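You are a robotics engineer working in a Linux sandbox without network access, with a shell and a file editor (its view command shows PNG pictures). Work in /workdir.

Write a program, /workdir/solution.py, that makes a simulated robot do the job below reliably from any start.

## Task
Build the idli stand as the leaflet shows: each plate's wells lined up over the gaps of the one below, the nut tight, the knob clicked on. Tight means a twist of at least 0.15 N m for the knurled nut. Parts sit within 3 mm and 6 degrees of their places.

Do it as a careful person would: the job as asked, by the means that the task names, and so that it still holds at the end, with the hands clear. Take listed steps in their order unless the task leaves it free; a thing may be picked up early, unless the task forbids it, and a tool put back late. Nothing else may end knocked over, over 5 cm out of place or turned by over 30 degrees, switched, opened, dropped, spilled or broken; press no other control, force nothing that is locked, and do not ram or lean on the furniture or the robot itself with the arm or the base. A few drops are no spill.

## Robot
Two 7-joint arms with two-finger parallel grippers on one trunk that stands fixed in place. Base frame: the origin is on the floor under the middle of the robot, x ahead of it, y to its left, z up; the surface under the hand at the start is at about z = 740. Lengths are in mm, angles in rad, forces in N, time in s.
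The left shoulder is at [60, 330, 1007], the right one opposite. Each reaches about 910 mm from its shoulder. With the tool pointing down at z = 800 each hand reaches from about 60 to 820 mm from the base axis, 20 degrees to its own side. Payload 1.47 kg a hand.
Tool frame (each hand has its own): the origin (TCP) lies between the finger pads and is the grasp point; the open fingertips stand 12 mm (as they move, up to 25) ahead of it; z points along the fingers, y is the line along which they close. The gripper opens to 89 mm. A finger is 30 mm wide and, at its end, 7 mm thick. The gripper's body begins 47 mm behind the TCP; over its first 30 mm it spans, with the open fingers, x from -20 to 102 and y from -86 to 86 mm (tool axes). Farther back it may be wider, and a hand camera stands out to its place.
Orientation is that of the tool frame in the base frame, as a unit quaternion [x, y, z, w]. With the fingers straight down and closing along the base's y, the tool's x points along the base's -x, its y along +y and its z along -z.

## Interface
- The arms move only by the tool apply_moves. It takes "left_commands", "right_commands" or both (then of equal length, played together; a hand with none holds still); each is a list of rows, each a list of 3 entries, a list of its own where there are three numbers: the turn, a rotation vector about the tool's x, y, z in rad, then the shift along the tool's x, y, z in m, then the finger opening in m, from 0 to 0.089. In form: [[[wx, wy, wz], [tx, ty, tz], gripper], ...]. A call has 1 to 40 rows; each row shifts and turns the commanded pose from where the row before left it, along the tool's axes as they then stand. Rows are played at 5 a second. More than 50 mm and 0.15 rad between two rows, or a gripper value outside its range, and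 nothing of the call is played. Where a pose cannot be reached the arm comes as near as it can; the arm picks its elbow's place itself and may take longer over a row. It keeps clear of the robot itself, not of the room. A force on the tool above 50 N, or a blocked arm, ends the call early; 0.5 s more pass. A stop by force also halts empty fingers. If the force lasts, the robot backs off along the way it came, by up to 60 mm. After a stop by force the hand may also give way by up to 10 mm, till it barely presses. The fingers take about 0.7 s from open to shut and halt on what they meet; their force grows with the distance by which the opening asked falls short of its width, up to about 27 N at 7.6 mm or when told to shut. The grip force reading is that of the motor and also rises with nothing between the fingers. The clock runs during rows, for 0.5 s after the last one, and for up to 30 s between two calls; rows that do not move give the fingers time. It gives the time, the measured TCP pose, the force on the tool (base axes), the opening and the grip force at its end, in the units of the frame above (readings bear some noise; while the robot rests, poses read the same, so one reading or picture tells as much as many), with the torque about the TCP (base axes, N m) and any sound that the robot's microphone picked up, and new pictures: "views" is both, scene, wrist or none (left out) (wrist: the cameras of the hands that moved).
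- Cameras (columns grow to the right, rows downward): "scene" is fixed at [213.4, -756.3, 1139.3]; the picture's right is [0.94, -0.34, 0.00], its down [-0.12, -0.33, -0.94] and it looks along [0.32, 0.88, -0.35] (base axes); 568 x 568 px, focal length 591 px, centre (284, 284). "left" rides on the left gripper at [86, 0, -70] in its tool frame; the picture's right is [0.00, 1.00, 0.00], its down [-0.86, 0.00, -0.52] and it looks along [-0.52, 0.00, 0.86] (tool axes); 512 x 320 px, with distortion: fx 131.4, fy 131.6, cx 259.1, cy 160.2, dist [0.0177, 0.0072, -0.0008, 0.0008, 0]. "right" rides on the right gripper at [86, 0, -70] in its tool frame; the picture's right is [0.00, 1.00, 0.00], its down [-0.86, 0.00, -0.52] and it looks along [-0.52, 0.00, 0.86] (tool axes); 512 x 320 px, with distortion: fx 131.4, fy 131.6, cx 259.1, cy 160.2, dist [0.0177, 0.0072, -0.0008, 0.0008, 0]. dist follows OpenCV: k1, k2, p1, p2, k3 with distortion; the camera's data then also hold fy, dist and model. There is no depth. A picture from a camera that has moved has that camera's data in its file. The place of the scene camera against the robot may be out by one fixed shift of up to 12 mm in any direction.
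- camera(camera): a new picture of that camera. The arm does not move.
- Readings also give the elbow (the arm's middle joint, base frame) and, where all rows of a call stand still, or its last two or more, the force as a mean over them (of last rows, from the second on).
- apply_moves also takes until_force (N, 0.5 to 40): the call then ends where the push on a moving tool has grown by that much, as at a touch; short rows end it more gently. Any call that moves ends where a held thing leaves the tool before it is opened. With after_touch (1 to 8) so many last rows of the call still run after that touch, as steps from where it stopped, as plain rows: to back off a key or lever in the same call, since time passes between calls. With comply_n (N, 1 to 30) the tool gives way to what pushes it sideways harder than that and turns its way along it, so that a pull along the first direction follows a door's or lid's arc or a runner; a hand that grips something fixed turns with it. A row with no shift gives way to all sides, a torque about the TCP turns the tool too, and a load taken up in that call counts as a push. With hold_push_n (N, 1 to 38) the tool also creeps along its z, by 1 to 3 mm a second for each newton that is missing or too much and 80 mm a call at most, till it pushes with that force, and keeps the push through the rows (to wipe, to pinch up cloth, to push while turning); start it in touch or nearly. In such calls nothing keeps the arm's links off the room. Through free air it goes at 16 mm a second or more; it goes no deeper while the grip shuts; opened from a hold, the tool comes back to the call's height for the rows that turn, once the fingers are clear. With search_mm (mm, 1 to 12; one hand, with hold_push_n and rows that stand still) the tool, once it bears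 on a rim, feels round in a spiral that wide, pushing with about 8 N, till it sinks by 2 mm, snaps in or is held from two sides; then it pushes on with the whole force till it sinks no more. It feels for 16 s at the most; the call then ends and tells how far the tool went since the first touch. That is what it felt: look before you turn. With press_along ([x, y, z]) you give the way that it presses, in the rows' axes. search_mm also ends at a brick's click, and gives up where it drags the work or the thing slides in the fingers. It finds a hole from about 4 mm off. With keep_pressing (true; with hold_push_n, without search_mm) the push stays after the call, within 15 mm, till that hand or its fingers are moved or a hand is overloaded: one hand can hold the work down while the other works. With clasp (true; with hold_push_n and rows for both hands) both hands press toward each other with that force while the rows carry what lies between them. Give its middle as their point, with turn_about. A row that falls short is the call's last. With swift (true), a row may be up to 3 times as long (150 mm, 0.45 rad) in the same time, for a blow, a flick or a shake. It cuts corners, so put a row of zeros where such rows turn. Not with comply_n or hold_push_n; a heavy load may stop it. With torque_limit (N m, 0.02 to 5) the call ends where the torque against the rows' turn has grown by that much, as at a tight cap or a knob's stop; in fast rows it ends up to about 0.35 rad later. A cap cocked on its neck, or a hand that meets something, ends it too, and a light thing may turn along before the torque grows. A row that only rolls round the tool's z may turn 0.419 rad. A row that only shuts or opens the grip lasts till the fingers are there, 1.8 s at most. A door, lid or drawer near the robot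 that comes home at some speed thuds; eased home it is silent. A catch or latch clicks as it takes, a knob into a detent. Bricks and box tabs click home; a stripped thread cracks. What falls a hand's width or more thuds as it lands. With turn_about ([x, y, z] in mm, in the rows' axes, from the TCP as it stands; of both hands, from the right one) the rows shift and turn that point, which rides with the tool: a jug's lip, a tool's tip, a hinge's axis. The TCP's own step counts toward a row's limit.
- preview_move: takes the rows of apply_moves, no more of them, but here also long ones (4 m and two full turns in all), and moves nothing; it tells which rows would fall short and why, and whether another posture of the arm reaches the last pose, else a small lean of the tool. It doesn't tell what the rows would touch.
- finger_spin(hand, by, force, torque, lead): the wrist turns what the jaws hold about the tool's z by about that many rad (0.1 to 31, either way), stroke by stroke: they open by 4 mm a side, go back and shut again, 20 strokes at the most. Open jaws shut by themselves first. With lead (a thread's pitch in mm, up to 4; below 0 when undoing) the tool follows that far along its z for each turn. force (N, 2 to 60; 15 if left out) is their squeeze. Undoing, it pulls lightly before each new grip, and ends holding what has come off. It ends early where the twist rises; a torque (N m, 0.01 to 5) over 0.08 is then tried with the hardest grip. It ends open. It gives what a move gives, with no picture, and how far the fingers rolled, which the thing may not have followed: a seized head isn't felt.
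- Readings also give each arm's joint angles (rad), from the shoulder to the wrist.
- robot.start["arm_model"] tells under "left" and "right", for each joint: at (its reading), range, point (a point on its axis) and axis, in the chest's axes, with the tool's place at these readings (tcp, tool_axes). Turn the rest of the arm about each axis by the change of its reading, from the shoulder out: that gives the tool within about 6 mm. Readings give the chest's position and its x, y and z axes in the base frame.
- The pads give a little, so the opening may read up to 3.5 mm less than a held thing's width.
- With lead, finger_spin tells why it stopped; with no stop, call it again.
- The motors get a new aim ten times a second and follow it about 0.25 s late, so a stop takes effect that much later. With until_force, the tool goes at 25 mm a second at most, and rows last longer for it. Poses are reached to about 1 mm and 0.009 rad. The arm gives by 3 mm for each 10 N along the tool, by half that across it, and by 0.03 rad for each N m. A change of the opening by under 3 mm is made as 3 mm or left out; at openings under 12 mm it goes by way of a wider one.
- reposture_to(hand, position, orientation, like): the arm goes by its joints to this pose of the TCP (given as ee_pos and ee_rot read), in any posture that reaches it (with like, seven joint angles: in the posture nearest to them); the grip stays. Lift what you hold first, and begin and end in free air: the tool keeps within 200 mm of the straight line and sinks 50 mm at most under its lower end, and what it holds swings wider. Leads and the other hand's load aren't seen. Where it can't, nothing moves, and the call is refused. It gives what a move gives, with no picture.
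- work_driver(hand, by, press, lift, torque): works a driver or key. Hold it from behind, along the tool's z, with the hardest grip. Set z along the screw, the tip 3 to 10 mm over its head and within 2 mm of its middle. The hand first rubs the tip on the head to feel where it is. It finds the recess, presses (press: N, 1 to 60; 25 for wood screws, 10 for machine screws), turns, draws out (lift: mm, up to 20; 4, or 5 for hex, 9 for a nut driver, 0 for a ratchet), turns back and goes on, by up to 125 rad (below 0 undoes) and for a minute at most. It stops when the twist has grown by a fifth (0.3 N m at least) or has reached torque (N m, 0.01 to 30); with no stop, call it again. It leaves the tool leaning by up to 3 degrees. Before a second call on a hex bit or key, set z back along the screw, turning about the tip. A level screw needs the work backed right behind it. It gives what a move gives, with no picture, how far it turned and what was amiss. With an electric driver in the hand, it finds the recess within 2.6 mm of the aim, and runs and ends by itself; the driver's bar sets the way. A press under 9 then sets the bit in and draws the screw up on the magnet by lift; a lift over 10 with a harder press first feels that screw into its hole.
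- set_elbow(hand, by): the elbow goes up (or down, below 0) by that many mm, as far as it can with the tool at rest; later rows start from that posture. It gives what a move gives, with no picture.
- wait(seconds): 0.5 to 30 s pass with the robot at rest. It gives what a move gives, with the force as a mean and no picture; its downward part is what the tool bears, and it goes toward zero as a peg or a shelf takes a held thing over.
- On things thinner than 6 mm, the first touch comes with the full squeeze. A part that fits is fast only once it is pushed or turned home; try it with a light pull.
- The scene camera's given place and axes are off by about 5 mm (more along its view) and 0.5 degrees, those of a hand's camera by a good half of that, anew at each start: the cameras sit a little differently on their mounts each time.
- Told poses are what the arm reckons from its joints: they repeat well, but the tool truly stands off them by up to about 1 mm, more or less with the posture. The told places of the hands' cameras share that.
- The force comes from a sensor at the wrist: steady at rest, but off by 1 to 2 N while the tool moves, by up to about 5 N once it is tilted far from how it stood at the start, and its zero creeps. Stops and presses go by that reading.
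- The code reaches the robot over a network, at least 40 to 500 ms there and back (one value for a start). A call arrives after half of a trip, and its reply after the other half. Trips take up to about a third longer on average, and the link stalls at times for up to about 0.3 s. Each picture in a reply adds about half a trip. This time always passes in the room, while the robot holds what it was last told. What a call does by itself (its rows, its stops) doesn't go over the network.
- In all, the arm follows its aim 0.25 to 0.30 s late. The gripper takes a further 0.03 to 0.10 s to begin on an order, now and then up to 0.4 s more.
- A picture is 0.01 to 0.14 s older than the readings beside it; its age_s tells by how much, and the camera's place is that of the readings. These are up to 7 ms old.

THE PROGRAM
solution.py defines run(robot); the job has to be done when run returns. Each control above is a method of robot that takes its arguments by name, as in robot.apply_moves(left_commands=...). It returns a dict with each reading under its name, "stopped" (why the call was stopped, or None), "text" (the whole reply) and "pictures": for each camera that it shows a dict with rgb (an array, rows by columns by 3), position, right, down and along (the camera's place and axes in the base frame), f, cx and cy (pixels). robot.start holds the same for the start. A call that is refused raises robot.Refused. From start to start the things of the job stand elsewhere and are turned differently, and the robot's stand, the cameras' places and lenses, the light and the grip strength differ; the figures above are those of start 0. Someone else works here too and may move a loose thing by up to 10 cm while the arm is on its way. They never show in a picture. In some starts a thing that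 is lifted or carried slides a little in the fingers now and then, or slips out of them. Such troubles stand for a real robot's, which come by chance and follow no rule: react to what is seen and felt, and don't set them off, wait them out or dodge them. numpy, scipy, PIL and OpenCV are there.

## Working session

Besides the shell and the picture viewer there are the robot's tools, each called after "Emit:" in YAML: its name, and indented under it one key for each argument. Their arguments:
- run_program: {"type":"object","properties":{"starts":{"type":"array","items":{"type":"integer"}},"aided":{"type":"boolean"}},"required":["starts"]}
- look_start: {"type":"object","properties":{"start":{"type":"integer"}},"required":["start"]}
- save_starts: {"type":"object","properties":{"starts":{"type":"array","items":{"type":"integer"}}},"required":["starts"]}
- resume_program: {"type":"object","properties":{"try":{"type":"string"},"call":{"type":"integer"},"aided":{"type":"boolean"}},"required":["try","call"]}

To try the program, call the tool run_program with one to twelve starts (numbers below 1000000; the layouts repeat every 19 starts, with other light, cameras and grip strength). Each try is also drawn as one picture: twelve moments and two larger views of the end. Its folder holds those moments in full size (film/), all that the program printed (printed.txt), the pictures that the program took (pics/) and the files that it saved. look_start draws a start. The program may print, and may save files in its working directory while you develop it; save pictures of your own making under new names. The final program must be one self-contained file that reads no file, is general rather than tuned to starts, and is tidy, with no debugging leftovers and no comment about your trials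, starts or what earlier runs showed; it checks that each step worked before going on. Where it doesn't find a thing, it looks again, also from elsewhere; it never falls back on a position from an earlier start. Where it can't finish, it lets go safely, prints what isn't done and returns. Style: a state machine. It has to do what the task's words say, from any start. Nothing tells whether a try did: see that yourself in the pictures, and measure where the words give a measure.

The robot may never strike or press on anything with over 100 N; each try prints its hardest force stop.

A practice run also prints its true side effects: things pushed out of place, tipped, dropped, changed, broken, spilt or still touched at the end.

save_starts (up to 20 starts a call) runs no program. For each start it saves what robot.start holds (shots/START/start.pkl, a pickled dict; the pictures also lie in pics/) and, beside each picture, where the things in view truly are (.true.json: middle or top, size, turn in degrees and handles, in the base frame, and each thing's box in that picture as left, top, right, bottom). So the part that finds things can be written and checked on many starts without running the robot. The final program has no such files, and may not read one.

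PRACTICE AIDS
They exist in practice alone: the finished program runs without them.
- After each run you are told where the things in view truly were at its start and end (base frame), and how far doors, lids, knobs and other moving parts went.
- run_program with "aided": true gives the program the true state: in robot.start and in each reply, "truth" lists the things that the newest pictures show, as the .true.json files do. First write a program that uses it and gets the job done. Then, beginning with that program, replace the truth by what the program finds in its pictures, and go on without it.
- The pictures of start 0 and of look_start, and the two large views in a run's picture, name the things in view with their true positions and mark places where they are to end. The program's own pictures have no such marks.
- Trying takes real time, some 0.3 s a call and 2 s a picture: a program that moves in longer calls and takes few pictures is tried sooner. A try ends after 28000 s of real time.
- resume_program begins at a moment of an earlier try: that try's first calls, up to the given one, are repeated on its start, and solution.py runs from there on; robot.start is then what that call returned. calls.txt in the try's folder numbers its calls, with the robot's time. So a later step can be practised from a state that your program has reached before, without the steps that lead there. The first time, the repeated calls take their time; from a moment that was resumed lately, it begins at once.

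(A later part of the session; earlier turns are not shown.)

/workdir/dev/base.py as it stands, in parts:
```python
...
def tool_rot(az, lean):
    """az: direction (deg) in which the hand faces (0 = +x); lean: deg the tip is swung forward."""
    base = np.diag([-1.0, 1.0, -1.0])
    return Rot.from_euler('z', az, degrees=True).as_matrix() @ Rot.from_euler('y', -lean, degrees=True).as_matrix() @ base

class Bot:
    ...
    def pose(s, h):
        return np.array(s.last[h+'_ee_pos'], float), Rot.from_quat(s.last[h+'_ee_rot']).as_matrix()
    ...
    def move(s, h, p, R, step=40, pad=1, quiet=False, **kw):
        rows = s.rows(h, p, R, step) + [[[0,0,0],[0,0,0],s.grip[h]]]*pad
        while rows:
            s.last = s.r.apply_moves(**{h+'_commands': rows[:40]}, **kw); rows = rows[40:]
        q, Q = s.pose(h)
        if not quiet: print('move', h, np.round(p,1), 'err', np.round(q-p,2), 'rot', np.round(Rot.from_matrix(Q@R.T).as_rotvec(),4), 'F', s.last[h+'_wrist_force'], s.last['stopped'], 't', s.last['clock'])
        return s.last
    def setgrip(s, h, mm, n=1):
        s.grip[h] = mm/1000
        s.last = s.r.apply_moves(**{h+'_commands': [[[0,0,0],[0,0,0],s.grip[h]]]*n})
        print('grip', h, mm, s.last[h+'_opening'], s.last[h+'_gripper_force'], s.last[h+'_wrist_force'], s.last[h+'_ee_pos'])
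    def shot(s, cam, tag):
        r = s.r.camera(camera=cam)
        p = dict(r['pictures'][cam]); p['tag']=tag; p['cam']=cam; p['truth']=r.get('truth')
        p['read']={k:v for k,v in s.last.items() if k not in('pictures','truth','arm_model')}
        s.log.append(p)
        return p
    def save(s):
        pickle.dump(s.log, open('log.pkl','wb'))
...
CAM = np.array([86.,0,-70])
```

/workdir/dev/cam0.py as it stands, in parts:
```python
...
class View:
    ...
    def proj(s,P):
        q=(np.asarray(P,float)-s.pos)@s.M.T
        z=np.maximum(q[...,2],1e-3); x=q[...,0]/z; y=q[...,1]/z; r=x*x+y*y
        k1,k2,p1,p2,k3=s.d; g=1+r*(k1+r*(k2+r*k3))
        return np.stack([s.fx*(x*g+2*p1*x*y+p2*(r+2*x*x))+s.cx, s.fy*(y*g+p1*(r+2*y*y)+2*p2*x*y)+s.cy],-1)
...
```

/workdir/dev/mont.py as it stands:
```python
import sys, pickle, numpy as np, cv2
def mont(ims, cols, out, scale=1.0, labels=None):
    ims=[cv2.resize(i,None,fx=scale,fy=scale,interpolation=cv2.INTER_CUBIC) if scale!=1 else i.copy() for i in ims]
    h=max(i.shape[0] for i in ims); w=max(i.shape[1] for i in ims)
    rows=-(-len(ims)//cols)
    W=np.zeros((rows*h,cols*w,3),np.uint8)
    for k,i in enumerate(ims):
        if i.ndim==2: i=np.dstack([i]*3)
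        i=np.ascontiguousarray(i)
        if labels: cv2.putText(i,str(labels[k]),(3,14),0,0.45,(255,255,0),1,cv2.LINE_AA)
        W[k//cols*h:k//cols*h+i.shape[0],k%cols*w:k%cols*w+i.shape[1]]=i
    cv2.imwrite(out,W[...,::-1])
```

View /tmp/a.png

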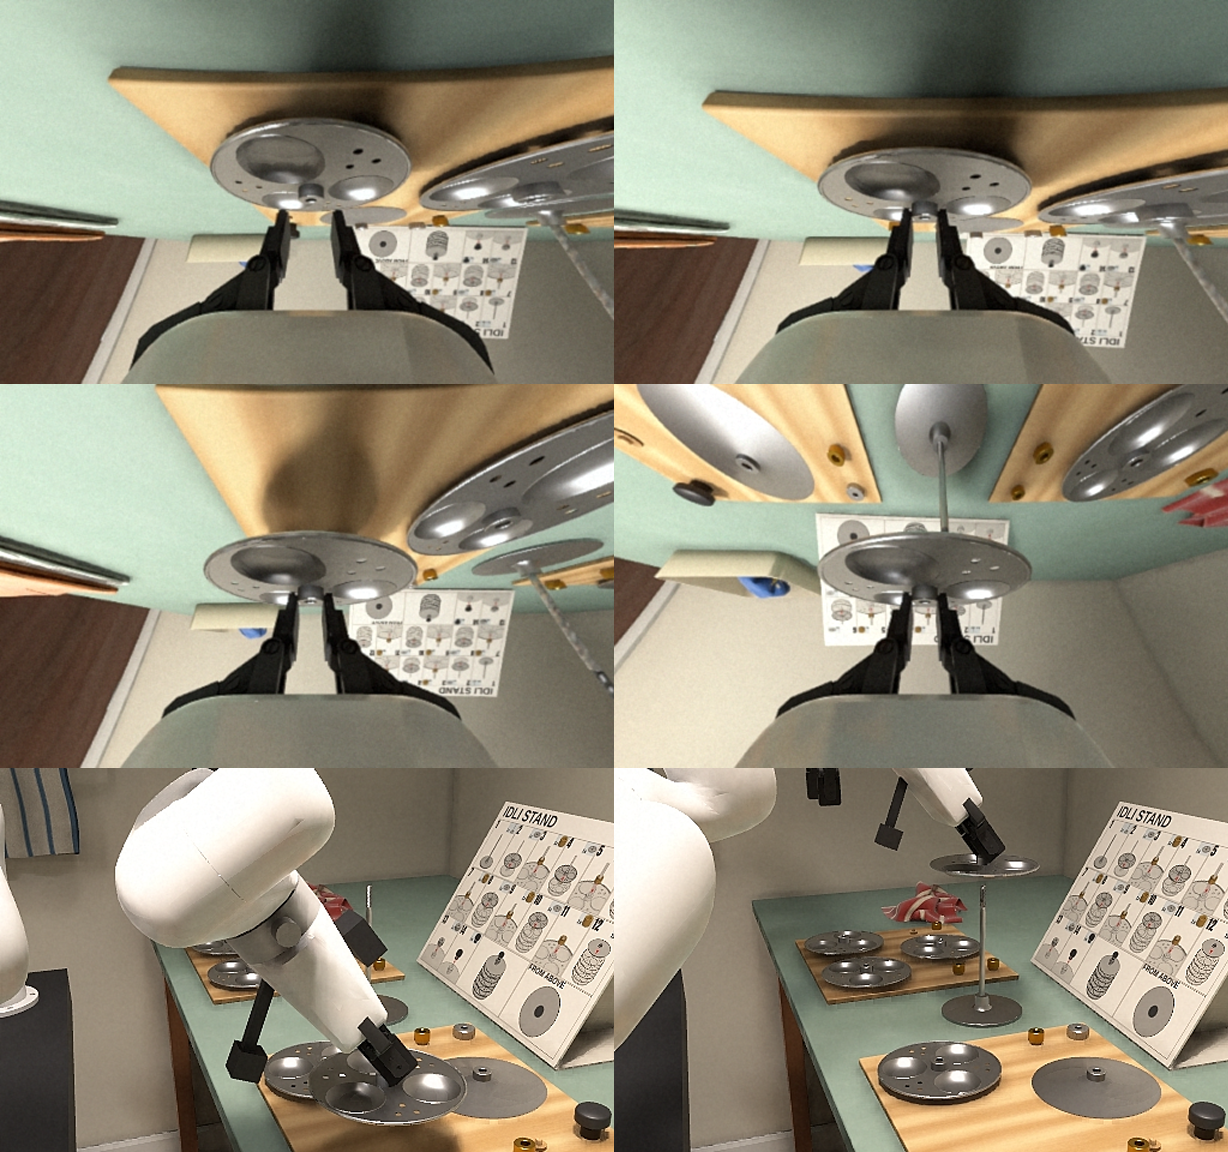

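```bash
cd /workdir; ls -l --time-style=full-iso runs/005_start0 | head
cd dev; cat > kin0.py <<'EOF'
import numpy as np, pickle
from base import *
class Kin:
    def __init__(s, start, h):
        m=start['arm_model'][h]; s.q0=np.array(m['at']); s.rng=np.array(m['range']); c=np.array(start['chest position']); A=np.array(start['chest axes']).T
        s.pt=np.array(m['point'])@A.T+c; s.ax=np.array(m['axis'])@A.T; s.ax/=np.linalg.norm(s.ax,axis=1)[:,None]
        s.tcp=A@np.array(m['tcp'])+c; s.R=A@np.array(m['tool_axes']).T
    def fk(s,q):
        R=np.eye(3); t=np.zeros(3); P=[];X=[]
        for i in range(7):
            P.append(R@s.pt[i]+t); X.append(R@s.ax[i])
            r=Rot.from_rotvec(s.ax[i]*(q[i]-s.q0[i])).as_matrix()
            t=R@(s.pt[i]-r@s.pt[i])+t; R=R@r
        return R@s.tcp+t,R@s.R,np.array(P),np.array(X)
if __name__=='__main__':
    st=pickle.load(open('../shots/0/start.pkl','rb'))
    np.set_printoptions(precision=3,suppress=True,linewidth=150)
    for h in ('left','right'):
        k=Kin(st,h); p,R,P,X=k.fk(np.zeros(7)); print(h,p,'\n',R,'\n',np.hstack([P,X]))
    k=Kin(st,'right')
    for r in ('003','004','005'):
        for e in pickle.load(open(f'../runs/{r}_start0/log.pkl','rb'))[::2]:
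            q=e['read']['right_joint angles']; p,R,P,X=k.fk(q); print(e['tag'],np.array(q),(p-e['read']['right_ee_pos']).round(1))
EOF
python3 kin0.py
```

```text
total 7924
-rw-r--r-- 1 agent agent    2220 1970-01-01 00:00:00.000000000 +0000 calls.txt
drwxr-xr-x 2 agent agent    4096 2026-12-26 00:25:47.711010805 +0000 film
-rw-r--r-- 1 agent agent 1203016 1970-01-01 00:00:00.000000000 +0000 film.png
-rw-r--r-- 1 agent agent 6882606 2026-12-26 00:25:41.333582876 +0000 log.pkl
drwxr-xr-x 2 agent agent    4096 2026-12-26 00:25:40.673570783 +0000 pics
-rw-r--r-- 1 agent agent    3401 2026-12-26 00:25:41.330816252 +0000 printed.txt
-rw-r--r-- 1 agent agent    4623 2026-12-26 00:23:46.123381960 +0000 solution.py
left [ -41.194  330.077 1889.246] 
 [[-1.     0.001  0.   ]
 [-0.001 -1.    -0.   ]
 [ 0.    -0.     1.   ]] 
 [[  59.868  330.124 1006.9      0.       0.      -1.   ]
 [  59.868  330.124 1006.9     -0.       1.       0.   ]
 [  59.855  330.105 1299.938    0.      -0.      -1.   ]
 [ 112.345  330.134 1299.9     -0.001    1.       0.   ]
 [  34.809  330.038 1642.414    0.       0.      -1.   ]
 [  34.809  330.038 1642.414   -0.001    1.       0.   ]
 [ -41.182  330.05  1739.446   -0.       0.      -1.   ]]
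right [ -40.98  -330.072 1889.071] 
 [[-1.  0. -0.]
 [-0. -1. -0.]
 [-0. -0.  1.]] 
 [[  60.132 -329.876 1006.9      0.       0.       1.   ]
 [  60.132 -329.876 1006.9     -0.       1.       0.   ]
 [  60.1   -329.887 1299.852   -0.       0.       1.   ]
 [ 112.588 -329.844 1299.874   -0.       1.      -0.   ]
 [  35.065 -329.893 1642.368   -0.       0.       1.   ]
 [  35.065 -329.893 1642.368   -0.       1.       0.   ]
 [ -40.977 -329.979 1739.271   -0.      -0.       1.   ]]
over [ 0.297  0.463  0.009  1.623  0.155  1.574 -2.876] [-0.4  0.8 -0. ]
hood [ 0.232  1.337  0.028  0.393  0.101  1.936 -2.885] [-0.1  0.2  0.3]
plate_lean [-0.232  0.01   0.279  2.609 -1.756  0.024 -1.346] [ 0.5 -0.1  0. ]
spacer_lean [-0.274  0.38   0.227  2.227 -1.244  0.042 -1.99 ] [0.6 0.1 0.4]
nut_lean [ 0.155  0.634  0.396  1.799 -1.1    0.496 -1.785] [-0.2  0.6 -0.3]
rod1 [-0.197  0.63   1.114  1.703 -0.824  0.703 -2.723] [-0.2  0.5  0.5]
leaflet [ 0.274  0.449  0.705  1.679 -1.211  0.915 -1.583] [-0.1  0.1  0. ]
g89 [ 1.353 -0.571 -0.829  2.506 -0.513  0.571 -3.054] [0.1 0.4 0.3]
g40 [ 1.353 -0.571 -0.829  2.506 -0.513  0.571 -3.054] [0.1 0.5 0.3]
g20 [ 1.353 -0.571 -0.829  2.506 -0.513  0.571 -3.056] [0.1 0.5 0.3]
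g0 [ 1.353 -0.571 -0.829  2.506 -0.513  0.571 -3.054] [0.1 0.5 0.3]
side [ 0.082 -0.661 -0.386  2.628 -0.251  1.15  -2.913] [ 0.2 -0.3 -0.1]
front [-0.279 -0.614 -0.059  2.637 -0.042  1.115 -1.532] [ 0.5  0.4 -0.1]
touch30 [ 0.955  0.717 -1.306  2.611 -1.096 -0.536 -1.532] [-0.2  0.3 -0.3]
touch-55 [-0.297  0.956 -0.024  1.319  0.188  1.813 -2.99 ] [0.8 0.6 0.2]
pre [-1.459 -0.695  1.607  2.897 -0.787 -0.672 -1.908] [0.1 1.  0.2]
shut [-1.517 -0.768  1.712  2.894 -0.709 -0.73  -1.909] [ 0.   0.4 -0.2]
lift [-1.018 -0.478  1.038  2.841 -1.227 -0.374 -1.707] [0.5 0.3 0.4]
over [-2.047 -1.267  1.363  0.501 -1.874 -1.382  0.538] [-0.5  1.   0. ]
seat [-2.049 -1.393  1.077  0.529 -1.569 -1.414  0.545] [-0.6  0.7 -0.5]
left [-1.934 -1.367  1.045  0.71  -1.59  -1.487  0.45 ] [ 0.6 -0.1  0.1]
```

```bash
cd /workdir/dev; cat > t_ik.py <<'EOF'
from kin0 import *
np.set_printoptions(precision=2,suppress=True,linewidth=170)
st=pickle.load(open('../shots/0/start.pkl','rb')); k=Kin(st,'right')
def jac(q):
    p,R,P,X=k.fk(q); return p,R,np.vstack([np.cross(X,p-P).T/1000,X.T])
def follow(q,p1,R1,n=30):
    p0,R0,_=jac(q); rv=Rot.from_matrix(R1@R0.T).as_rotvec()
    for i in range(1,n+1):
        pt=p0+(np.array(p1)-p0)*i/n; Rt=Rot.from_rotvec(rv*i/n).as_matrix()@R0
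        for it in range(4):
            p,R,J=jac(q); e=np.r_[(pt-p)/1000,Rot.from_matrix(Rt@R.T).as_rotvec()]
            q=np.clip(q+J.T@np.linalg.solve(J@J.T+1e-5*np.eye(6),e),k.rng[:,0],k.rng[:,1])
    return q
L={e['tag']:np.array(e['read']['right_joint angles']) for e in pickle.load(open('../runs/003_start0/log.pkl','rb'))}
def cam(c,az,l): R=tool_rot(az,l); return (np.array(c)-R@CAM,R)
T=lambda p,a,l:(p,tool_rot(a,l))
seq=[('over',[cam([450,-155,1000],0,-31)]),('plate',[cam([443,-241,900],0,-31)]),('hood',[cam([597,-155,900],0,-31)]),
('plate_near',[T([443,-241,860],0,0),T([463,-241,800],0,0)]),('plate_lean',[T([463,-241,860],0,0),T([463,-241,820],0,30)]),
('spacer_lean',[T([600,-286,830],0,30),T([610,-286,810],0,30)]),('nut_lean',[T([600,-100,860],0,30),T([640,-30,815],0,30)]),
('rod1',[T([500,-60,1000],45,30),T([568,110,985],45,30)]),('rod2',[T([568,110,965],45,0)]),('leaflet',[T([568,110,1000],0,45)]),('g89',[T([450,-100,1000],45,30)])]
q=k.q0
for tag,ps in seq:
    for p,R in ps: q=follow(q,p,R)
    print(tag.ljust(12),L[tag],q-L[tag]); q=L[tag]
EOF
python3 t_ik.py
```

```text
over         [ 0.3   0.46  0.01  1.62  0.15  1.57 -2.88] [ 0.01  0.   -0.01 -0.01  0.    0.01 -0.  ]
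plate        [ 0.19  0.53 -0.03  1.83  0.1   1.33 -3.03] [ 0.01 -0.   -0.02  0.    0.01 -0.   -0.01]
hood         [ 0.23  1.34  0.03  0.39  0.1   1.94 -2.88] [-0.01  0.09  0.08 -0.24 -0.08  0.16  0.02]
plate_near   [ 0.13  0.11  0.09  2.45 -0.02  0.58 -2.9 ] [ 1.53  0.86 -1.59 -0.1   1.18  0.53  5.46]
plate_lean   [-0.23  0.01  0.28  2.61 -1.76  0.02 -1.35] [-0.02 -0.    0.02  0.01  0.04  0.   -0.04]
spacer_lean  [-0.27  0.38  0.23  2.23 -1.24  0.04 -1.99] [-0.03  0.01  0.03 -0.    0.02  0.01 -0.03]
nut_lean     [ 0.15  0.63  0.4   1.8  -1.1   0.5  -1.78] [-0.   -0.    0.    0.   -0.01 -0.01  0.01]
rod1         [-0.2   0.63  1.11  1.7  -0.82  0.7  -2.72] [ 0.48 -0.25 -0.64  0.05  0.59 -0.17 -0.33]
rod2         [ 0.33  0.95  0.92  0.85 -0.71  1.58 -2.96] [ 0.    0.01  0.01 -0.01 -0.01  0.    0.  ]
leaflet      [ 0.27  0.45  0.7   1.68 -1.21  0.92 -1.58] [-0.02  0.    0.02  0.   -0.01  0.01  0.01]
g89          [ 1.35 -0.57 -0.83  2.51 -0.51  0.57 -3.05] [-0.06  0.03  0.05  0.01  0.07 -0.02 -0.  ]
```

Emit:
save_starts:
  starts: [19,20,21,22,23,24,25,26,27,28,29,30,31,32,33,34,35,36,37,38]

```text
shots/19: start.pkl, pics/000_scene.true.json, pics/000_right.true.json, pics/000_left.true.json
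shots/20: start.pkl, pics/000_scene.true.json, pics/000_right.true.json, pics/000_left.true.json
shots/21: start.pkl, pics/000_scene.true.json, pics/000_right.true.json, pics/000_left.true.json
shots/22: start.pkl, pics/000_scene.true.json, pics/000_right.true.json, pics/000_left.true.json
shots/23: start.pkl, pics/000_scene.true.json, pics/000_right.true.json, pics/000_left.true.json
shots/24: start.pkl, pics/000_scene.true.json, pics/000_right.true.json, pics/000_left.true.json
shots/25: start.pkl, pics/000_scene.true.json, pics/000_right.true.json, pics/000_left.true.json
shots/26: start.pkl, pics/000_scene.true.json, pics/000_right.true.json, pics/000_left.true.json
shots/27: start.pkl, pics/000_scene.true.json, pics/000_right.true.json, pics/000_left.true.json
shots/28: start.pkl, pics/000_scene.true.json, pics/000_right.true.json, pics/000_left.true.json
shots/29: start.pkl, pics/000_scene.true.json, pics/000_right.true.json, pics/000_left.true.json
shots/30: start.pkl, pics/000_scene.true.json, pics/000_right.true.json, pics/000_left.true.json
shots/31: start.pkl, pics/000_scene.true.json, pics/000_right.true.json, pics/000_left.true.json
shots/32: start.pkl, pics/000_scene.true.json, pics/000_right.true.json, pics/000_left.true.json
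shots/33: start.pkl, pics/000_scene.true.json, pics/000_right.true.json, pics/000_left.true.json
shots/34: start.pkl, pics/000_scene.true.json, pics/000_right.true.json, pics/000_left.true.json
shots/35: start.pkl, pics/000_scene.true.json, pics/000_right.true.json, pics/000_left.true.json
shots/36: start.pkl, pics/000_scene.true.json, pics/000_right.true.json, pics/000_left.true.json
shots/37: start.pkl, pics/000_scene.true.json, pics/000_right.true.json, pics/000_left.true.json
shots/38: start.pkl, pics/000_scene.true.json, pics/000_right.true.json, pics/000_left.true.json
```

```bash
cd /workdir/dev; python3 -c "
from mont import *; from cam0 import *; from base import *
ims=[];lab=[]
for i in range(6):
    s=pickle.load(open(f'../shots/{i}/start.pkl','rb'))
    h='left' if i%2 else 'right'
    p=s['pictures'][h]; v=View(p); R=Rot.from_quat(s[h+'_ee_rot']).as_matrix(); t=np.array(s[h+'_ee_pos'])
    print(i,h,(R.T@(v.pos-t)).round(1),(v.M@R)[2].round(4),p['f'],p['fy'],p['cx'],p['cy'],p['dist'],s[h+'_opening'])
    g=(255*(p['rgb'][175:270,160:360]/255.)**0.6).astype(np.uint8)
    im=cv2.resize(g,None,fx=3.5,fy=3.5,interpolation=cv2.INTER_CUBIC)
    for sy in (-1,1):
      for P in ((15,44.4,12.6),(-15,44.4,12.6),(15,51.4,12.6),(-15,44.4,-25),(15,44.4,-25)):
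        u=v.proj(t+R@(np.array(P)*[1,sy,1])); cv2.circle(im,tuple(((u-[160,175]+0.5)*3.5).astype(int)),2,(255,0,0),-1)
    ims.append(im)
mont(ims,2,'/tmp/a.png')
"
```

```text
0 right [ 85.9   0.6 -69.8] [-5.171e-01 -5.000e-04  8.559e-01] 131.4 131.6 259.1 160.2 [ 0.0177  0.0072 -0.0008  0.0008  0.    ] 88.8
1 left [ 85.1  -0.1 -68.8] [-0.5162  0.0011  0.8565] 131.4 131.6 259.1 160.2 [ 0.0177  0.0072 -0.0008  0.0008  0.    ] 88.8
2 right [ 86.5  -0.7 -69.8] [-5.175e-01  8.000e-04  8.557e-01] 131.4 131.6 259.1 160.2 [ 0.0177  0.0072 -0.0008  0.0008  0.    ] 88.9
3 left [ 85.8  -0.8 -69. ] [-5.171e-01 -3.000e-04  8.559e-01] 131.4 131.6 259.1 160.2 [ 0.0177  0.0072 -0.0008  0.0008  0.    ] 88.8
4 right [ 85.9   0.8 -70.1] [-0.5161 -0.0011  0.8565] 131.4 131.6 259.1 160.2 [ 0.0177  0.0072 -0.0008  0.0008  0.    ] 88.8
5 left [ 87.1  -0.1 -69.1] [-0.5168 -0.001   0.8561] 131.4 131.6 259.1 160.2 [ 0.0177  0.0072 -0.0008  0.0008  0.    ] 88.8
```

View /tmp/a.png

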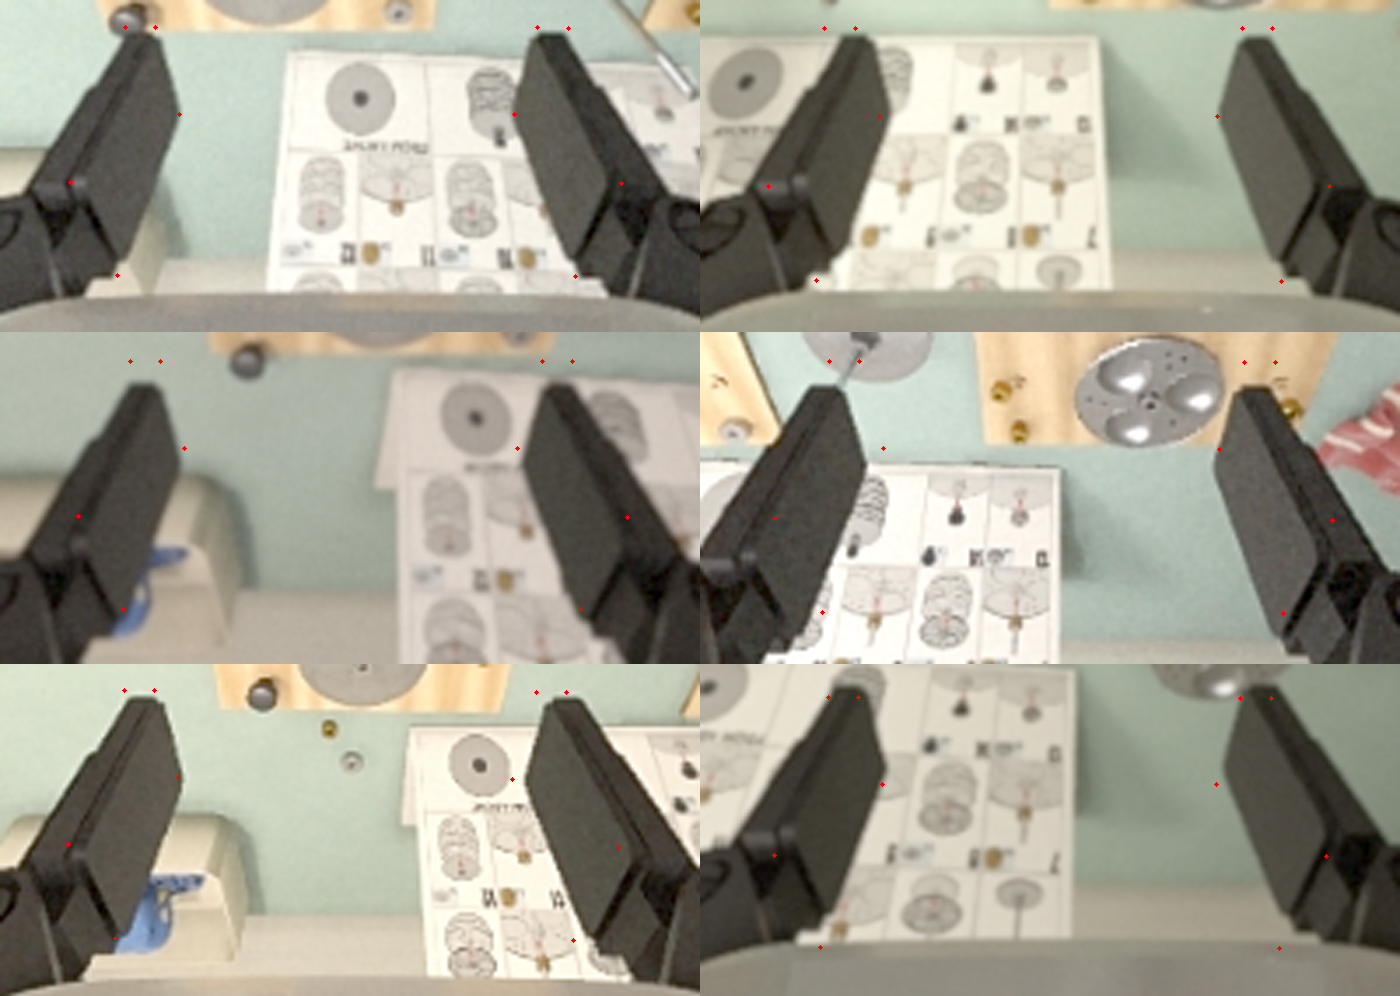

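```bash
cd /workdir/dev; python3 -c "
from cam0 import *; from base import *
np.set_printoptions(precision=2,suppress=True,linewidth=170)
for e in pickle.load(open('../runs/003_start0/log.pkl','rb')):
    if e['cam']!='right': continue
    s=e['read']; v=View(e); R=Rot.from_quat(s['right_ee_rot']).as_matrix(); t=np.array(s['right_ee_pos'])
    print(e['tag'],(R.T@(v.pos-t)).round(1),(v.M@R)[2].round(4)*1000,(v.M@R)[0].round(4)*1000)
print()
for i in list(range(0,39,2)):
    s=pickle.load(open(f'../shots/{i}/start.pkl','rb'))
    for h in ('left','right')[i//2%2:][:1]:
        v=View(s['pictures'][h]); T=json.load(open(f'../shots/{i}/pics/000_{h}.true.json'))['things']
        def col(P):
            u=v.proj(np.array(P,float)).reshape(-1,2); u=np.round(u).astype(int); u=u[(u[:,0]>0)&(u[:,0]<512)&(u[:,1]>0)&(u[:,1]<180)]
            return np.median(v.rgb[u[:,1],u[:,0]],0) if len(u) else np.zeros(3)
        pl=[np.array(t['centre']) for t in T if t['name']=='idli plate']; ring=np.array([[np.cos(a),np.sin(a),0] for a in np.arange(0,6.28,.3)])
        ft=[np.array(t['centre'])*[1,1,0]+[0,0,740] for t in T if t['name']=='idli stand foot'][0]
        bd=[np.array(t['centre']) for t in T if 'board' in t['name']]
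        tb=col(ft+ring*75); st=col(np.concatenate([p+ring*58 for p in pl])); wd=col(np.concatenate([p+ring*12 for p in bd])) if bd else tb*0+1
        print(i,h[0],'table',tb,tb/tb[1],'steel',st/st[1],'wood',wd,wd/wd[1],'| steel/table',st/st[1]/(tb/tb[1]))
"
```

```text
over [ 85.5   0.7 -70.8] [-517.4   -1.3  855.8] [  -1.6 1000.     0.5]
plate [ 85.7   0.6 -70.1] [-518.    -2.2  855.4] [  -0.4 1000.     2.3]
hood [ 85.7   0.3 -69.5] [-514.9    0.6  857.3] [   0.3 1000.    -0.5]
plate_near [ 85.6   0.1 -69.8] [-517.   -1.  856.] [   0.1 1000.     1.2]
plate_lean [ 85.5   0.4 -69.4] [-515.8   -2.2  856.7] [  -0.1 1000.     2.5]
spacer_lean [ 86.    0.3 -69.5] [-518.2    0.3  855.2] [  -0.5 1000.    -0.7]
nut_lean [ 85.9   0.3 -69.6] [-517.5   -1.   855.7] [   0.5 1000.     1.5]
rod1 [ 86.1  -0.5 -69.4] [-516.8   -0.9  856.1] [   0.3 1000.     1.3]
rod2 [ 85.8   0.  -69.7] [-516.9   -1.   856. ] [  -0.6 1000.     0.8]
leaflet [ 85.7   0.4 -69.7] [-516.5    0.1  856.3] [   0.8 1000.     0.3]
g89 [ 85.8  -0.3 -69.5] [-517.1   -0.4  855.9] [   0.4 1000.     0.7]
g40 [ 85.8  -0.1 -69.5] [-517.1   -0.3  855.9] [   0.4 1000.     0.6]
g20 [ 85.8  -0.2 -69.5] [-517.1   -0.3  855.9] [   0.4 1000.     0.6]
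g0 [ 85.8  -0.1 -69.5] [-517.1   -0.3  855.9] [   0.4 1000.     0.6]

0 l table [121.  132.5 118. ] [0.91 1.   0.89] steel [1.08 1.   0.91] wood [196.5 159.  107.5] [1.24 1.   0.68] | steel/table [1.18 1.   1.02]
2 r table [114. 123. 109.] [0.93 1.   0.89] steel [1.11 1.   0.96] wood [155.  117.5  76.5] [1.32 1.   0.65] | steel/table [1.2  1.   1.08]
4 l table [157.  165.5 140. ] [0.95 1.   0.85] steel [1.12 1.   0.87] wood [210.5 164.  109. ] [1.28 1.   0.66] | steel/table [1.18 1.   1.02]
6 r table [139. 155. 135.] [0.9  1.   0.87] steel [1.04 1.   0.9 ] wood [188.5 152.5  99.5] [1.24 1.   0.65] | steel/table [1.16 1.   1.03]
8 l table [188.5 208.5 185. ] [0.9  1.   0.89] steel [1.04 1.   0.91] wood [208.  185.  144.5] [1.12 1.   0.78] | steel/table [1.15 1.   1.02]
10 r table [140.5 149.5 129. ] [0.94 1.   0.86] steel [1.08 1.   0.94] wood [201. 154. 101.] [1.31 1.   0.66] | steel/table [1.15 1.   1.09]
12 l table [151. 170. 153.] [0.89 1.   0.9 ] steel [1.02 1.   0.94] wood [182.5 154.5 108. ] [1.18 1.   0.7 ] | steel/table [1.15 1.   1.04]
14 r table [103.  114.5  94.5] [0.9  1.   0.83] steel [1.07 1.   0.92] wood [217. 178. 123.] [1.22 1.   0.69] | steel/table [1.19 1.   1.11]
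16 l table [139. 161. 142.] [0.86 1.   0.88] steel [1.02 1.   0.93] wood [192. 160. 105.] [1.2  1.   0.66] | steel/table [1.18 1.   1.05]
18 r table [157. 188. 178.] [0.84 1.   0.95] steel [1.   1.   0.96] wood [86. 71. 52.] [1.21 1.   0.73] | steel/table [1.2  1.   1.01]
20 l table [125. 146. 135.] [0.86 1.   0.92] steel [1.01 1.   0.98] wood [177.5 158.5 120. ] [1.12 1.   0.76] | steel/table [1.18 1.   1.06]
22 r table [196. 212. 182.] [0.92 1.   0.86] steel [1.1  1.   0.87] wood [0. 0. 0.] [nan nan nan] | steel/table [1.19 1.   1.02]
24 l table [148.  165.5 149. ] [0.89 1.   0.9 ] steel [1.04 1.   0.89] wood [199. 160. 110.] [1.24 1.   0.69] | steel/table [1.16 1.   0.99]
26 r table [148. 159. 142.] [0.93 1.   0.89] steel [1.09 1.   0.88] wood [193.5 151.  101.5] [1.28 1.   0.67] | steel/table [1.18 1.   0.99]
28 l table [113. 130. 118.] [0.87 1.   0.91] steel [1.02 1.   0.94] wood [168.5 136.5  93. ] [1.23 1.   0.68] | steel/table [1.18 1.   1.04]
30 r table [167.  181.  159.5] [0.92 1.   0.88] steel [1.08 1.   0.91] wood [0. 0. 0.] [nan nan nan] | steel/table [1.17 1.   1.03]
32 l table [186. 204. 185.] [0.91 1.   0.91] steel [1.06 1.   0.94] wood [197. 163. 133.] [1.21 1.   0.82] | steel/table [1.16 1.   1.04]
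34 r table [122. 130. 115.] [0.94 1.   0.88] steel [1.1  1.   0.93] wood [186.  139.5  97. ] [1.33 1.   0.7 ] | steel/table [1.17 1.   1.05]
36 l table [150. 159. 137.] [0.94 1.   0.86] steel [1.1  1.   0.87] wood [184.  140.   89.5] [1.31 1.   0.64] | steel/table [1.17 1.   1.01]
38 r table [123. 125. 103.] [0.98 1.   0.82] steel [1.2  1.   0.81] wood [180.  126.5  78. ] [1.42 1.   0.62] | steel/table [1.22 1.   0.99]<string>:20: RuntimeWarning: invalid value encountered in divide
```

```bash
cd /workdir && cat > dev/e4.py <<'EOF'
def run(robot):
    np.set_printoptions(precision=2,suppress=True,linewidth=170)
    b = Bot(robot); h='right'
    R=tool_rot(-30,37); p=np.array([520.,-200,950])
    b.move(h,p,R,pad=3)
    def rep(tag,p,R):
        q,Q=b.pose(h); print(tag,(q-p).round(1),(Rot.from_matrix(Q@R.T).as_rotvec()*1000).round(1),b.last['clock'])
    # own tracking of the commanded pose
    for i,d in enumerate([[0,0,0],[.1,0,0],[.1,0,0],[.3,0,0],[.5,0,0],[0,0,-5],[0,0,5],[0,0,-5],[0,0,5],[0,30,0],[0,-30,0],[0,30,0],[0,-30,0],[0,0,0]]):
        rows=b.rows(h,p+d,R,frm=(p,R)); p=p+d
        b.last=robot.apply_moves(right_commands=rows); rep(str(d),p,R)
        b.last=robot.wait(seconds=0.5); rep('     wait',p,R)
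        if i%3==0:
            c=robot.camera(camera=h); q,Q=b.pose(h)
            print('      cam',(Q.T@(c['pictures'][h]['position']-q)).round(1), (np.array(c['pictures'][h]['along'])@Q*1000).round(1), [k for k in c if k!='text'][:6] if i==0 else '')
    for p,R in (([600,-300,950],tool_rot(-60,37)),([450,-150,1000],tool_rot(-120,0)),([650,-100,1000],tool_rot(0,20))):
        t=b.last['clock']
        b.last=robot.reposture_to(hand=h,position=list(p),orientation=list(Rot.from_matrix(R).as_quat()),like=b.last['right_joint angles'])
        rep('repost',p,R); print(b.last['right_joint angles'], b.last['stopped'])
        b.last=robot.wait(seconds=0.5); rep('     wait',p,R)
        c=robot.camera(camera=h); q,Q=b.pose(h)
        print('      cam',(Q.T@(c['pictures'][h]['position']-q)).round(1), (np.array(c['pictures'][h]['along'])@Q*1000).round(1))
    print(b.last['text'][:200])
    b.move(h,[500,-300,950],tool_rot(-30,0),pad=3)
    for g in (89,70,50,36,30,24,20):
        b.setgrip(h,g); b.shot(h,'g%d'%g)
    b.save()
EOF
cat dev/base.py dev/e4.py > solution.py
```

```text
(no output)
```

Emit:
run_program:
  starts: [0]

```text
start 0: the program ran to its end; ended at 56 s after 58 calls; force stops 0; side effects: none; picture: runs/007_start0/film.png
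truly, at the start (base frame, mm): idli stand foot middle [568.0, 110.0, 832.0], turned -73.0 degrees; idli plate middle [443.0, 461.0, 759.0], turned 100.0 degrees; brass spacer middle [636.0, 512.0, 755.0], turned 145.0 degrees; idli plate middle [443.0, 289.0, 759.0], turned 165.0 degrees; brass spacer middle [585.0, 250.0, 759.0], turned 90.0 degrees; idli plate middle [597.0, 375.0, 759.0], turned 130.0 degrees; brass spacer middle [645.0, 250.0, 759.0], turned 90.0 degrees; idli plate middle [443.0, -69.0, 759.0], turned -170.0 degrees; brass spacer middle [585.0, -30.0, 759.0], turned 90.0 degrees; idli plate middle [443.0, -241.0, 759.0], turned 115.0 degrees; brass spacer middle [565.0, -286.0, 755.0], turned -50.0 degrees; drip hood middle [597.0, -155.0, 759.0], turned 90.0 degrees; knurled nut middle [645.0, -30.0, 755.0], turned 90.0 degrees; black lifting knob middle [645.0, -280.0, 764.0], turned 90.0 degrees; hood board middle [520.0, -155.0, 749.0], turned -90.0 degrees; plate board middle [520.0, 375.0, 749.0], turned -90.0 degrees
truly, at the end (base frame, mm): idli stand foot middle [568.0, 110.0, 832.0], turned -73.0 degrees; idli plate middle [443.0, 461.0, 759.0], turned 100.0 degrees; brass spacer middle [636.0, 512.0, 755.0], turned 145.0 degrees; idli plate middle [443.0, 289.0, 759.0], turned 165.0 degrees; brass spacer middle [585.0, 250.0, 759.0], turned 90.0 degrees; idli plate middle [597.0, 375.0, 759.0], turned 130.0 degrees; brass spacer middle [645.0, 250.0, 759.0], turned 90.0 degrees; idli plate middle [443.0, -69.0, 759.0], turned -170.0 degrees; brass spacer middle [585.0, -30.0, 759.0], turned 90.0 degrees; idli plate middle [443.0, -241.0, 759.0], turned 115.0 degrees; brass spacer middle [565.0, -286.0, 755.0], turned -50.0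 degrees; drip hood middle [597.0, -155.0, 759.0], turned 90.0 degrees; knurled nut middle [645.0, -30.0, 755.0], turned 90.0 degrees; black lifting knob middle [645.0, -280.0, 764.0], turned 90.0 degrees; hood board middle [520.0, -155.0, 749.0], turned -90.0 degrees; plate board middle [520.0, 375.0, 749.0], turned -90.0 degrees
0, 0] [ 0.1 -0.4  0.2] [-1.6  1.4  0.2] 12.4
     wait [ 0.  -0.3  0.2] [-1.6  1.4  0.2] 13.6
[0, 0, -5] [ 0.  -0.2 -0.4] [-1.6  1.4  0.2] 14.5
     wait [ 0.  -0.2 -0.4] [-1.6  1.4  0.2] 15.7
[0, 0, 5] [-0.2 -0.1  0. ] [-0.3 -0.9  1. ] 16.6
     wait [-0.2 -0.2 -0.5] [-1.6  1.4  0.2] 17.8
      cam [ 86.    0.2 -69.7] [-517.7    1.6  855.5] 
[0, 0, -5] [-0.3 -0.2 -0.9] [-1.6  1.4  0.2] 18.9
     wait [-0.3 -0.2 -0.4] [-1.6  1.4  0.2] 20.2
[0, 0, 5] [-0.3 -0.4  0. ] [-0.3 -0.9  1. ] 21.1
     wait [-0.3 -0.4 -0.5] [-1.6  1.4  0.2] 22.2
[0, 30, 0] [-0.1 -0.4 -0.6] [-1.   1.2 -1.6] 23.2
     wait [-0.3  0.  -0.6] [-1.6  1.4  0.2] 24.3
      cam [ 85.9   0.5 -69.7] [-517.6    1.8  855.6] 
[0, -30, 0] [-0.2  0.4  0. ] [-0.9 -0.8  2.8] 25.5
     wait [-0.2  0.  -0.1] [-1.6  1.4  0.2] 26.7
[0, 30, 0] [-0.3 -0.6 -1. ] [-1.   1.2 -1.6] 27.6
     wait [-0.3 -0.1 -0.7] [-1.6  1.4  0.2] 28.8
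[0, -30, 0] [ 0.  -0.1 -0.1] [-0.7 -0.1  3.3] 29.7
     wait [ 0.  -0.4 -0.3] [-1.6  1.4  0.2] 30.8
      cam [ 85.8   0.1 -69.6] [-517.6    1.3  855.6] 
[0, 0, 0] [ 0.  -0.4 -0.3] [-1.6  1.4  0.2] 32.0
     wait [ 0.  -0.4 -0.3] [-1.6  1.4  0.2] 33.2
repost [ 0.2 -0.8 -0.1] [ 3.1  1.9 -1.8] 34.5
[0.421, 0.157, -0.169, 2.025, -0.764, 0.932, -1.375] None
     wait [ 0.4  0.3 -0.3] [2.  1.1 1.1] 35.6
      cam [ 86.    0.5 -70. ] [-517.5    0.7  855.7]
repost [-0.4  0.5 -0.2] [-4.2 -4.7 -4.4] 37.7
[0.499, -0.155, -0.059, 2.114, -0.016, 1.18, -0.597] None
     wait [-0.1  0.  -0.5] [-1.7 -1.  -2.7] 38.9
      cam [ 86.9   0.7 -70.1] [-518.4   -0.1  855.1]
repost [0.7 0.  0.5] [-0.7 -0.6  3.9] 42.0
[-0.237, 0.405, 0.78, 1.642, -0.543, 0.941, -2.424] None
     wait [ 0.3 -0.1  0.3] [-0.7 -0.6  3.9] 43.2
      cam [ 85.9   0.4 -69.7] [-517.3   -1.1  855.9]
clock: 43.2
left_ee_pos: [415.3, 203.9, 1031.7]
left_ee_rot: [-0.001, 1.0, 0.0, 0.0]
left_wrist_force: [0.0, 0.2, -0.1]
left_mean force: [-0.1, 0.13, 0.0]
left_moment: [-0.04, 0.0, 0.0]
left_opening: 
move right [ 500 -300  950] err [-0.9  0.9 -0.5] rot [ 0.  0. -0.] F [-0.1, -0.2, -0.3] None t 46.2
grip right 89 88.8 0.0 [0.0, 0.0, -0.4] [499.2, -299.0, 949.5]
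grip right 70 70.1 0.1 [0.0, 0.0, -0.4] [499.2, -299.0, 949.5]
grip right 50 49.9 0.1 [0.0, 0.0, -0.4] [499.2, -299.0, 949.5]
grip right 36 36.0 0.0 [0.0, 0.0, -0.3] [499.2, -299.0, 949.5]
grip right 30 30.1 0.0 [0.1, 0.2, -0.2] [499.2, -299.0, 949.5]
grip right 24 24.0 0.0 [0.0, 0.0, -0.2] [499.2, -299.0, 949.5]
grip right 20 20.0 0.1 [0.0, -0.2, -0.3] [499.2, -299.0, 949.5]
```

```bash
cd /workdir; cat runs/$(ls runs | tail -1)/printed.txt | cut -c1-170 | head -52
```

```text
move right [ 520. -200.  950.] err [-0.1  0.2  0.1] rot [-0.  0.  0.] F [0.8, 0.8, 0.7] None t 2.7
[0, 0, 0] [0.  0.3 0.2] [-1.6  1.4  0.2] 3.6
     wait [0.  0.3 0.2] [-1.6  1.4  0.2] 4.7
      cam [ 86.1   0.4 -69.5] [-517.7    1.4  855.6] ['stopped', 'taken', 'pictures']
[0.1, 0, 0] [-0.1  0.3  0.2] [-1.6  1.4  0.2] 5.9
     wait [-0.1  0.3  0.2] [-1.6  1.4  0.2] 7.1
[0.1, 0, 0] [-0.2  0.3  0.2] [-1.6  1.4  0.2] 8.0
     wait [-0.2  0.3  0.2] [-1.6  1.4  0.2] 9.2
[0.3, 0, 0] [-0.5  0.3  0.2] [-1.6  1.4  0.2] 10.1
     wait [-0.5  0.3  0.2] [-1.6  1.4  0.2] 11.3
      cam [ 86.1   0.4 -69.5] [-517.7    1.5  855.6] 
[0.5, 0, 0] [ 0.1 -0.4  0.2] [-1.6  1.4  0.2] 12.4
     wait [ 0.  -0.3  0.2] [-1.6  1.4  0.2] 13.6
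[0, 0, -5] [ 0.  -0.2 -0.4] [-1.6  1.4  0.2] 14.5
     wait [ 0.  -0.2 -0.4] [-1.6  1.4  0.2] 15.7
[0, 0, 5] [-0.2 -0.1  0. ] [-0.3 -0.9  1. ] 16.6
     wait [-0.2 -0.2 -0.5] [-1.6  1.4  0.2] 17.8
      cam [ 86.    0.2 -69.7] [-517.7    1.6  855.5] 
[0, 0, -5] [-0.3 -0.2 -0.9] [-1.6  1.4  0.2] 18.9
     wait [-0.3 -0.2 -0.4] [-1.6  1.4  0.2] 20.2
[0, 0, 5] [-0.3 -0.4  0. ] [-0.3 -0.9  1. ] 21.1
     wait [-0.3 -0.4 -0.5] [-1.6  1.4  0.2] 22.2
[0, 30, 0] [-0.1 -0.4 -0.6] [-1.   1.2 -1.6] 23.2
     wait [-0.3  0.  -0.6] [-1.6  1.4  0.2] 24.3
      cam [ 85.9   0.5 -69.7] [-517.6    1.8  855.6] 
[0, -30, 0] [-0.2  0.4  0. ] [-0.9 -0.8  2.8] 25.5
     wait [-0.2  0.  -0.1] [-1.6  1.4  0.2] 26.7
[0, 30, 0] [-0.3 -0.6 -1. ] [-1.   1.2 -1.6] 27.6
     wait [-0.3 -0.1 -0.7] [-1.6  1.4  0.2] 28.8
[0, -30, 0] [ 0.  -0.1 -0.1] [-0.7 -0.1  3.3] 29.7
     wait [ 0.  -0.4 -0.3] [-1.6  1.4  0.2] 30.8
      cam [ 85.8   0.1 -69.6] [-517.6    1.3  855.6] 
[0, 0, 0] [ 0.  -0.4 -0.3] [-1.6  1.4  0.2] 32.0
     wait [ 0.  -0.4 -0.3] [-1.6  1.4  0.2] 33.2
repost [ 0.2 -0.8 -0.1] [ 3.1  1.9 -1.8] 34.5
[0.421, 0.157, -0.169, 2.025, -0.764, 0.932, -1.375] None
     wait [ 0.4  0.3 -0.3] [2.  1.1 1.1] 35.6
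      cam [ 86.    0.5 -70. ] [-517.5    0.7  855.7]
repost [-0.4  0.5 -0.2] [-4.2 -4.7 -4.4] 37.7
[0.499, -0.155, -0.059, 2.114, -0.016, 1.18, -0.597] None
     wait [-0.1  0.  -0.5] [-1.7 -1.  -2.7] 38.9
      cam [ 86.9   0.7 -70.1] [-518.4   -0.1  855.1]
repost [0.7 0.  0.5] [-0.7 -0.6  3.9] 42.0
[-0.237, 0.405, 0.78, 1.642, -0.543, 0.941, -2.424] None
     wait [ 0.3 -0.1  0.3] [-0.7 -0.6  3.9] 43.2
      cam [ 85.9   0.4 -69.7] [-517.3   -1.1  855.9]
clock: 43.2
left_ee_pos: [415.3, 203.9, 1031.7]
left_ee_rot: [-0.001, 1.0, 0.0, 0.0]
left_wrist_force: [0.0, 0.2, -0.1]
left_mean force: [-0.1, 0.13, 0.0]
left_moment: [-0.04, 0.0, 0.0]
```

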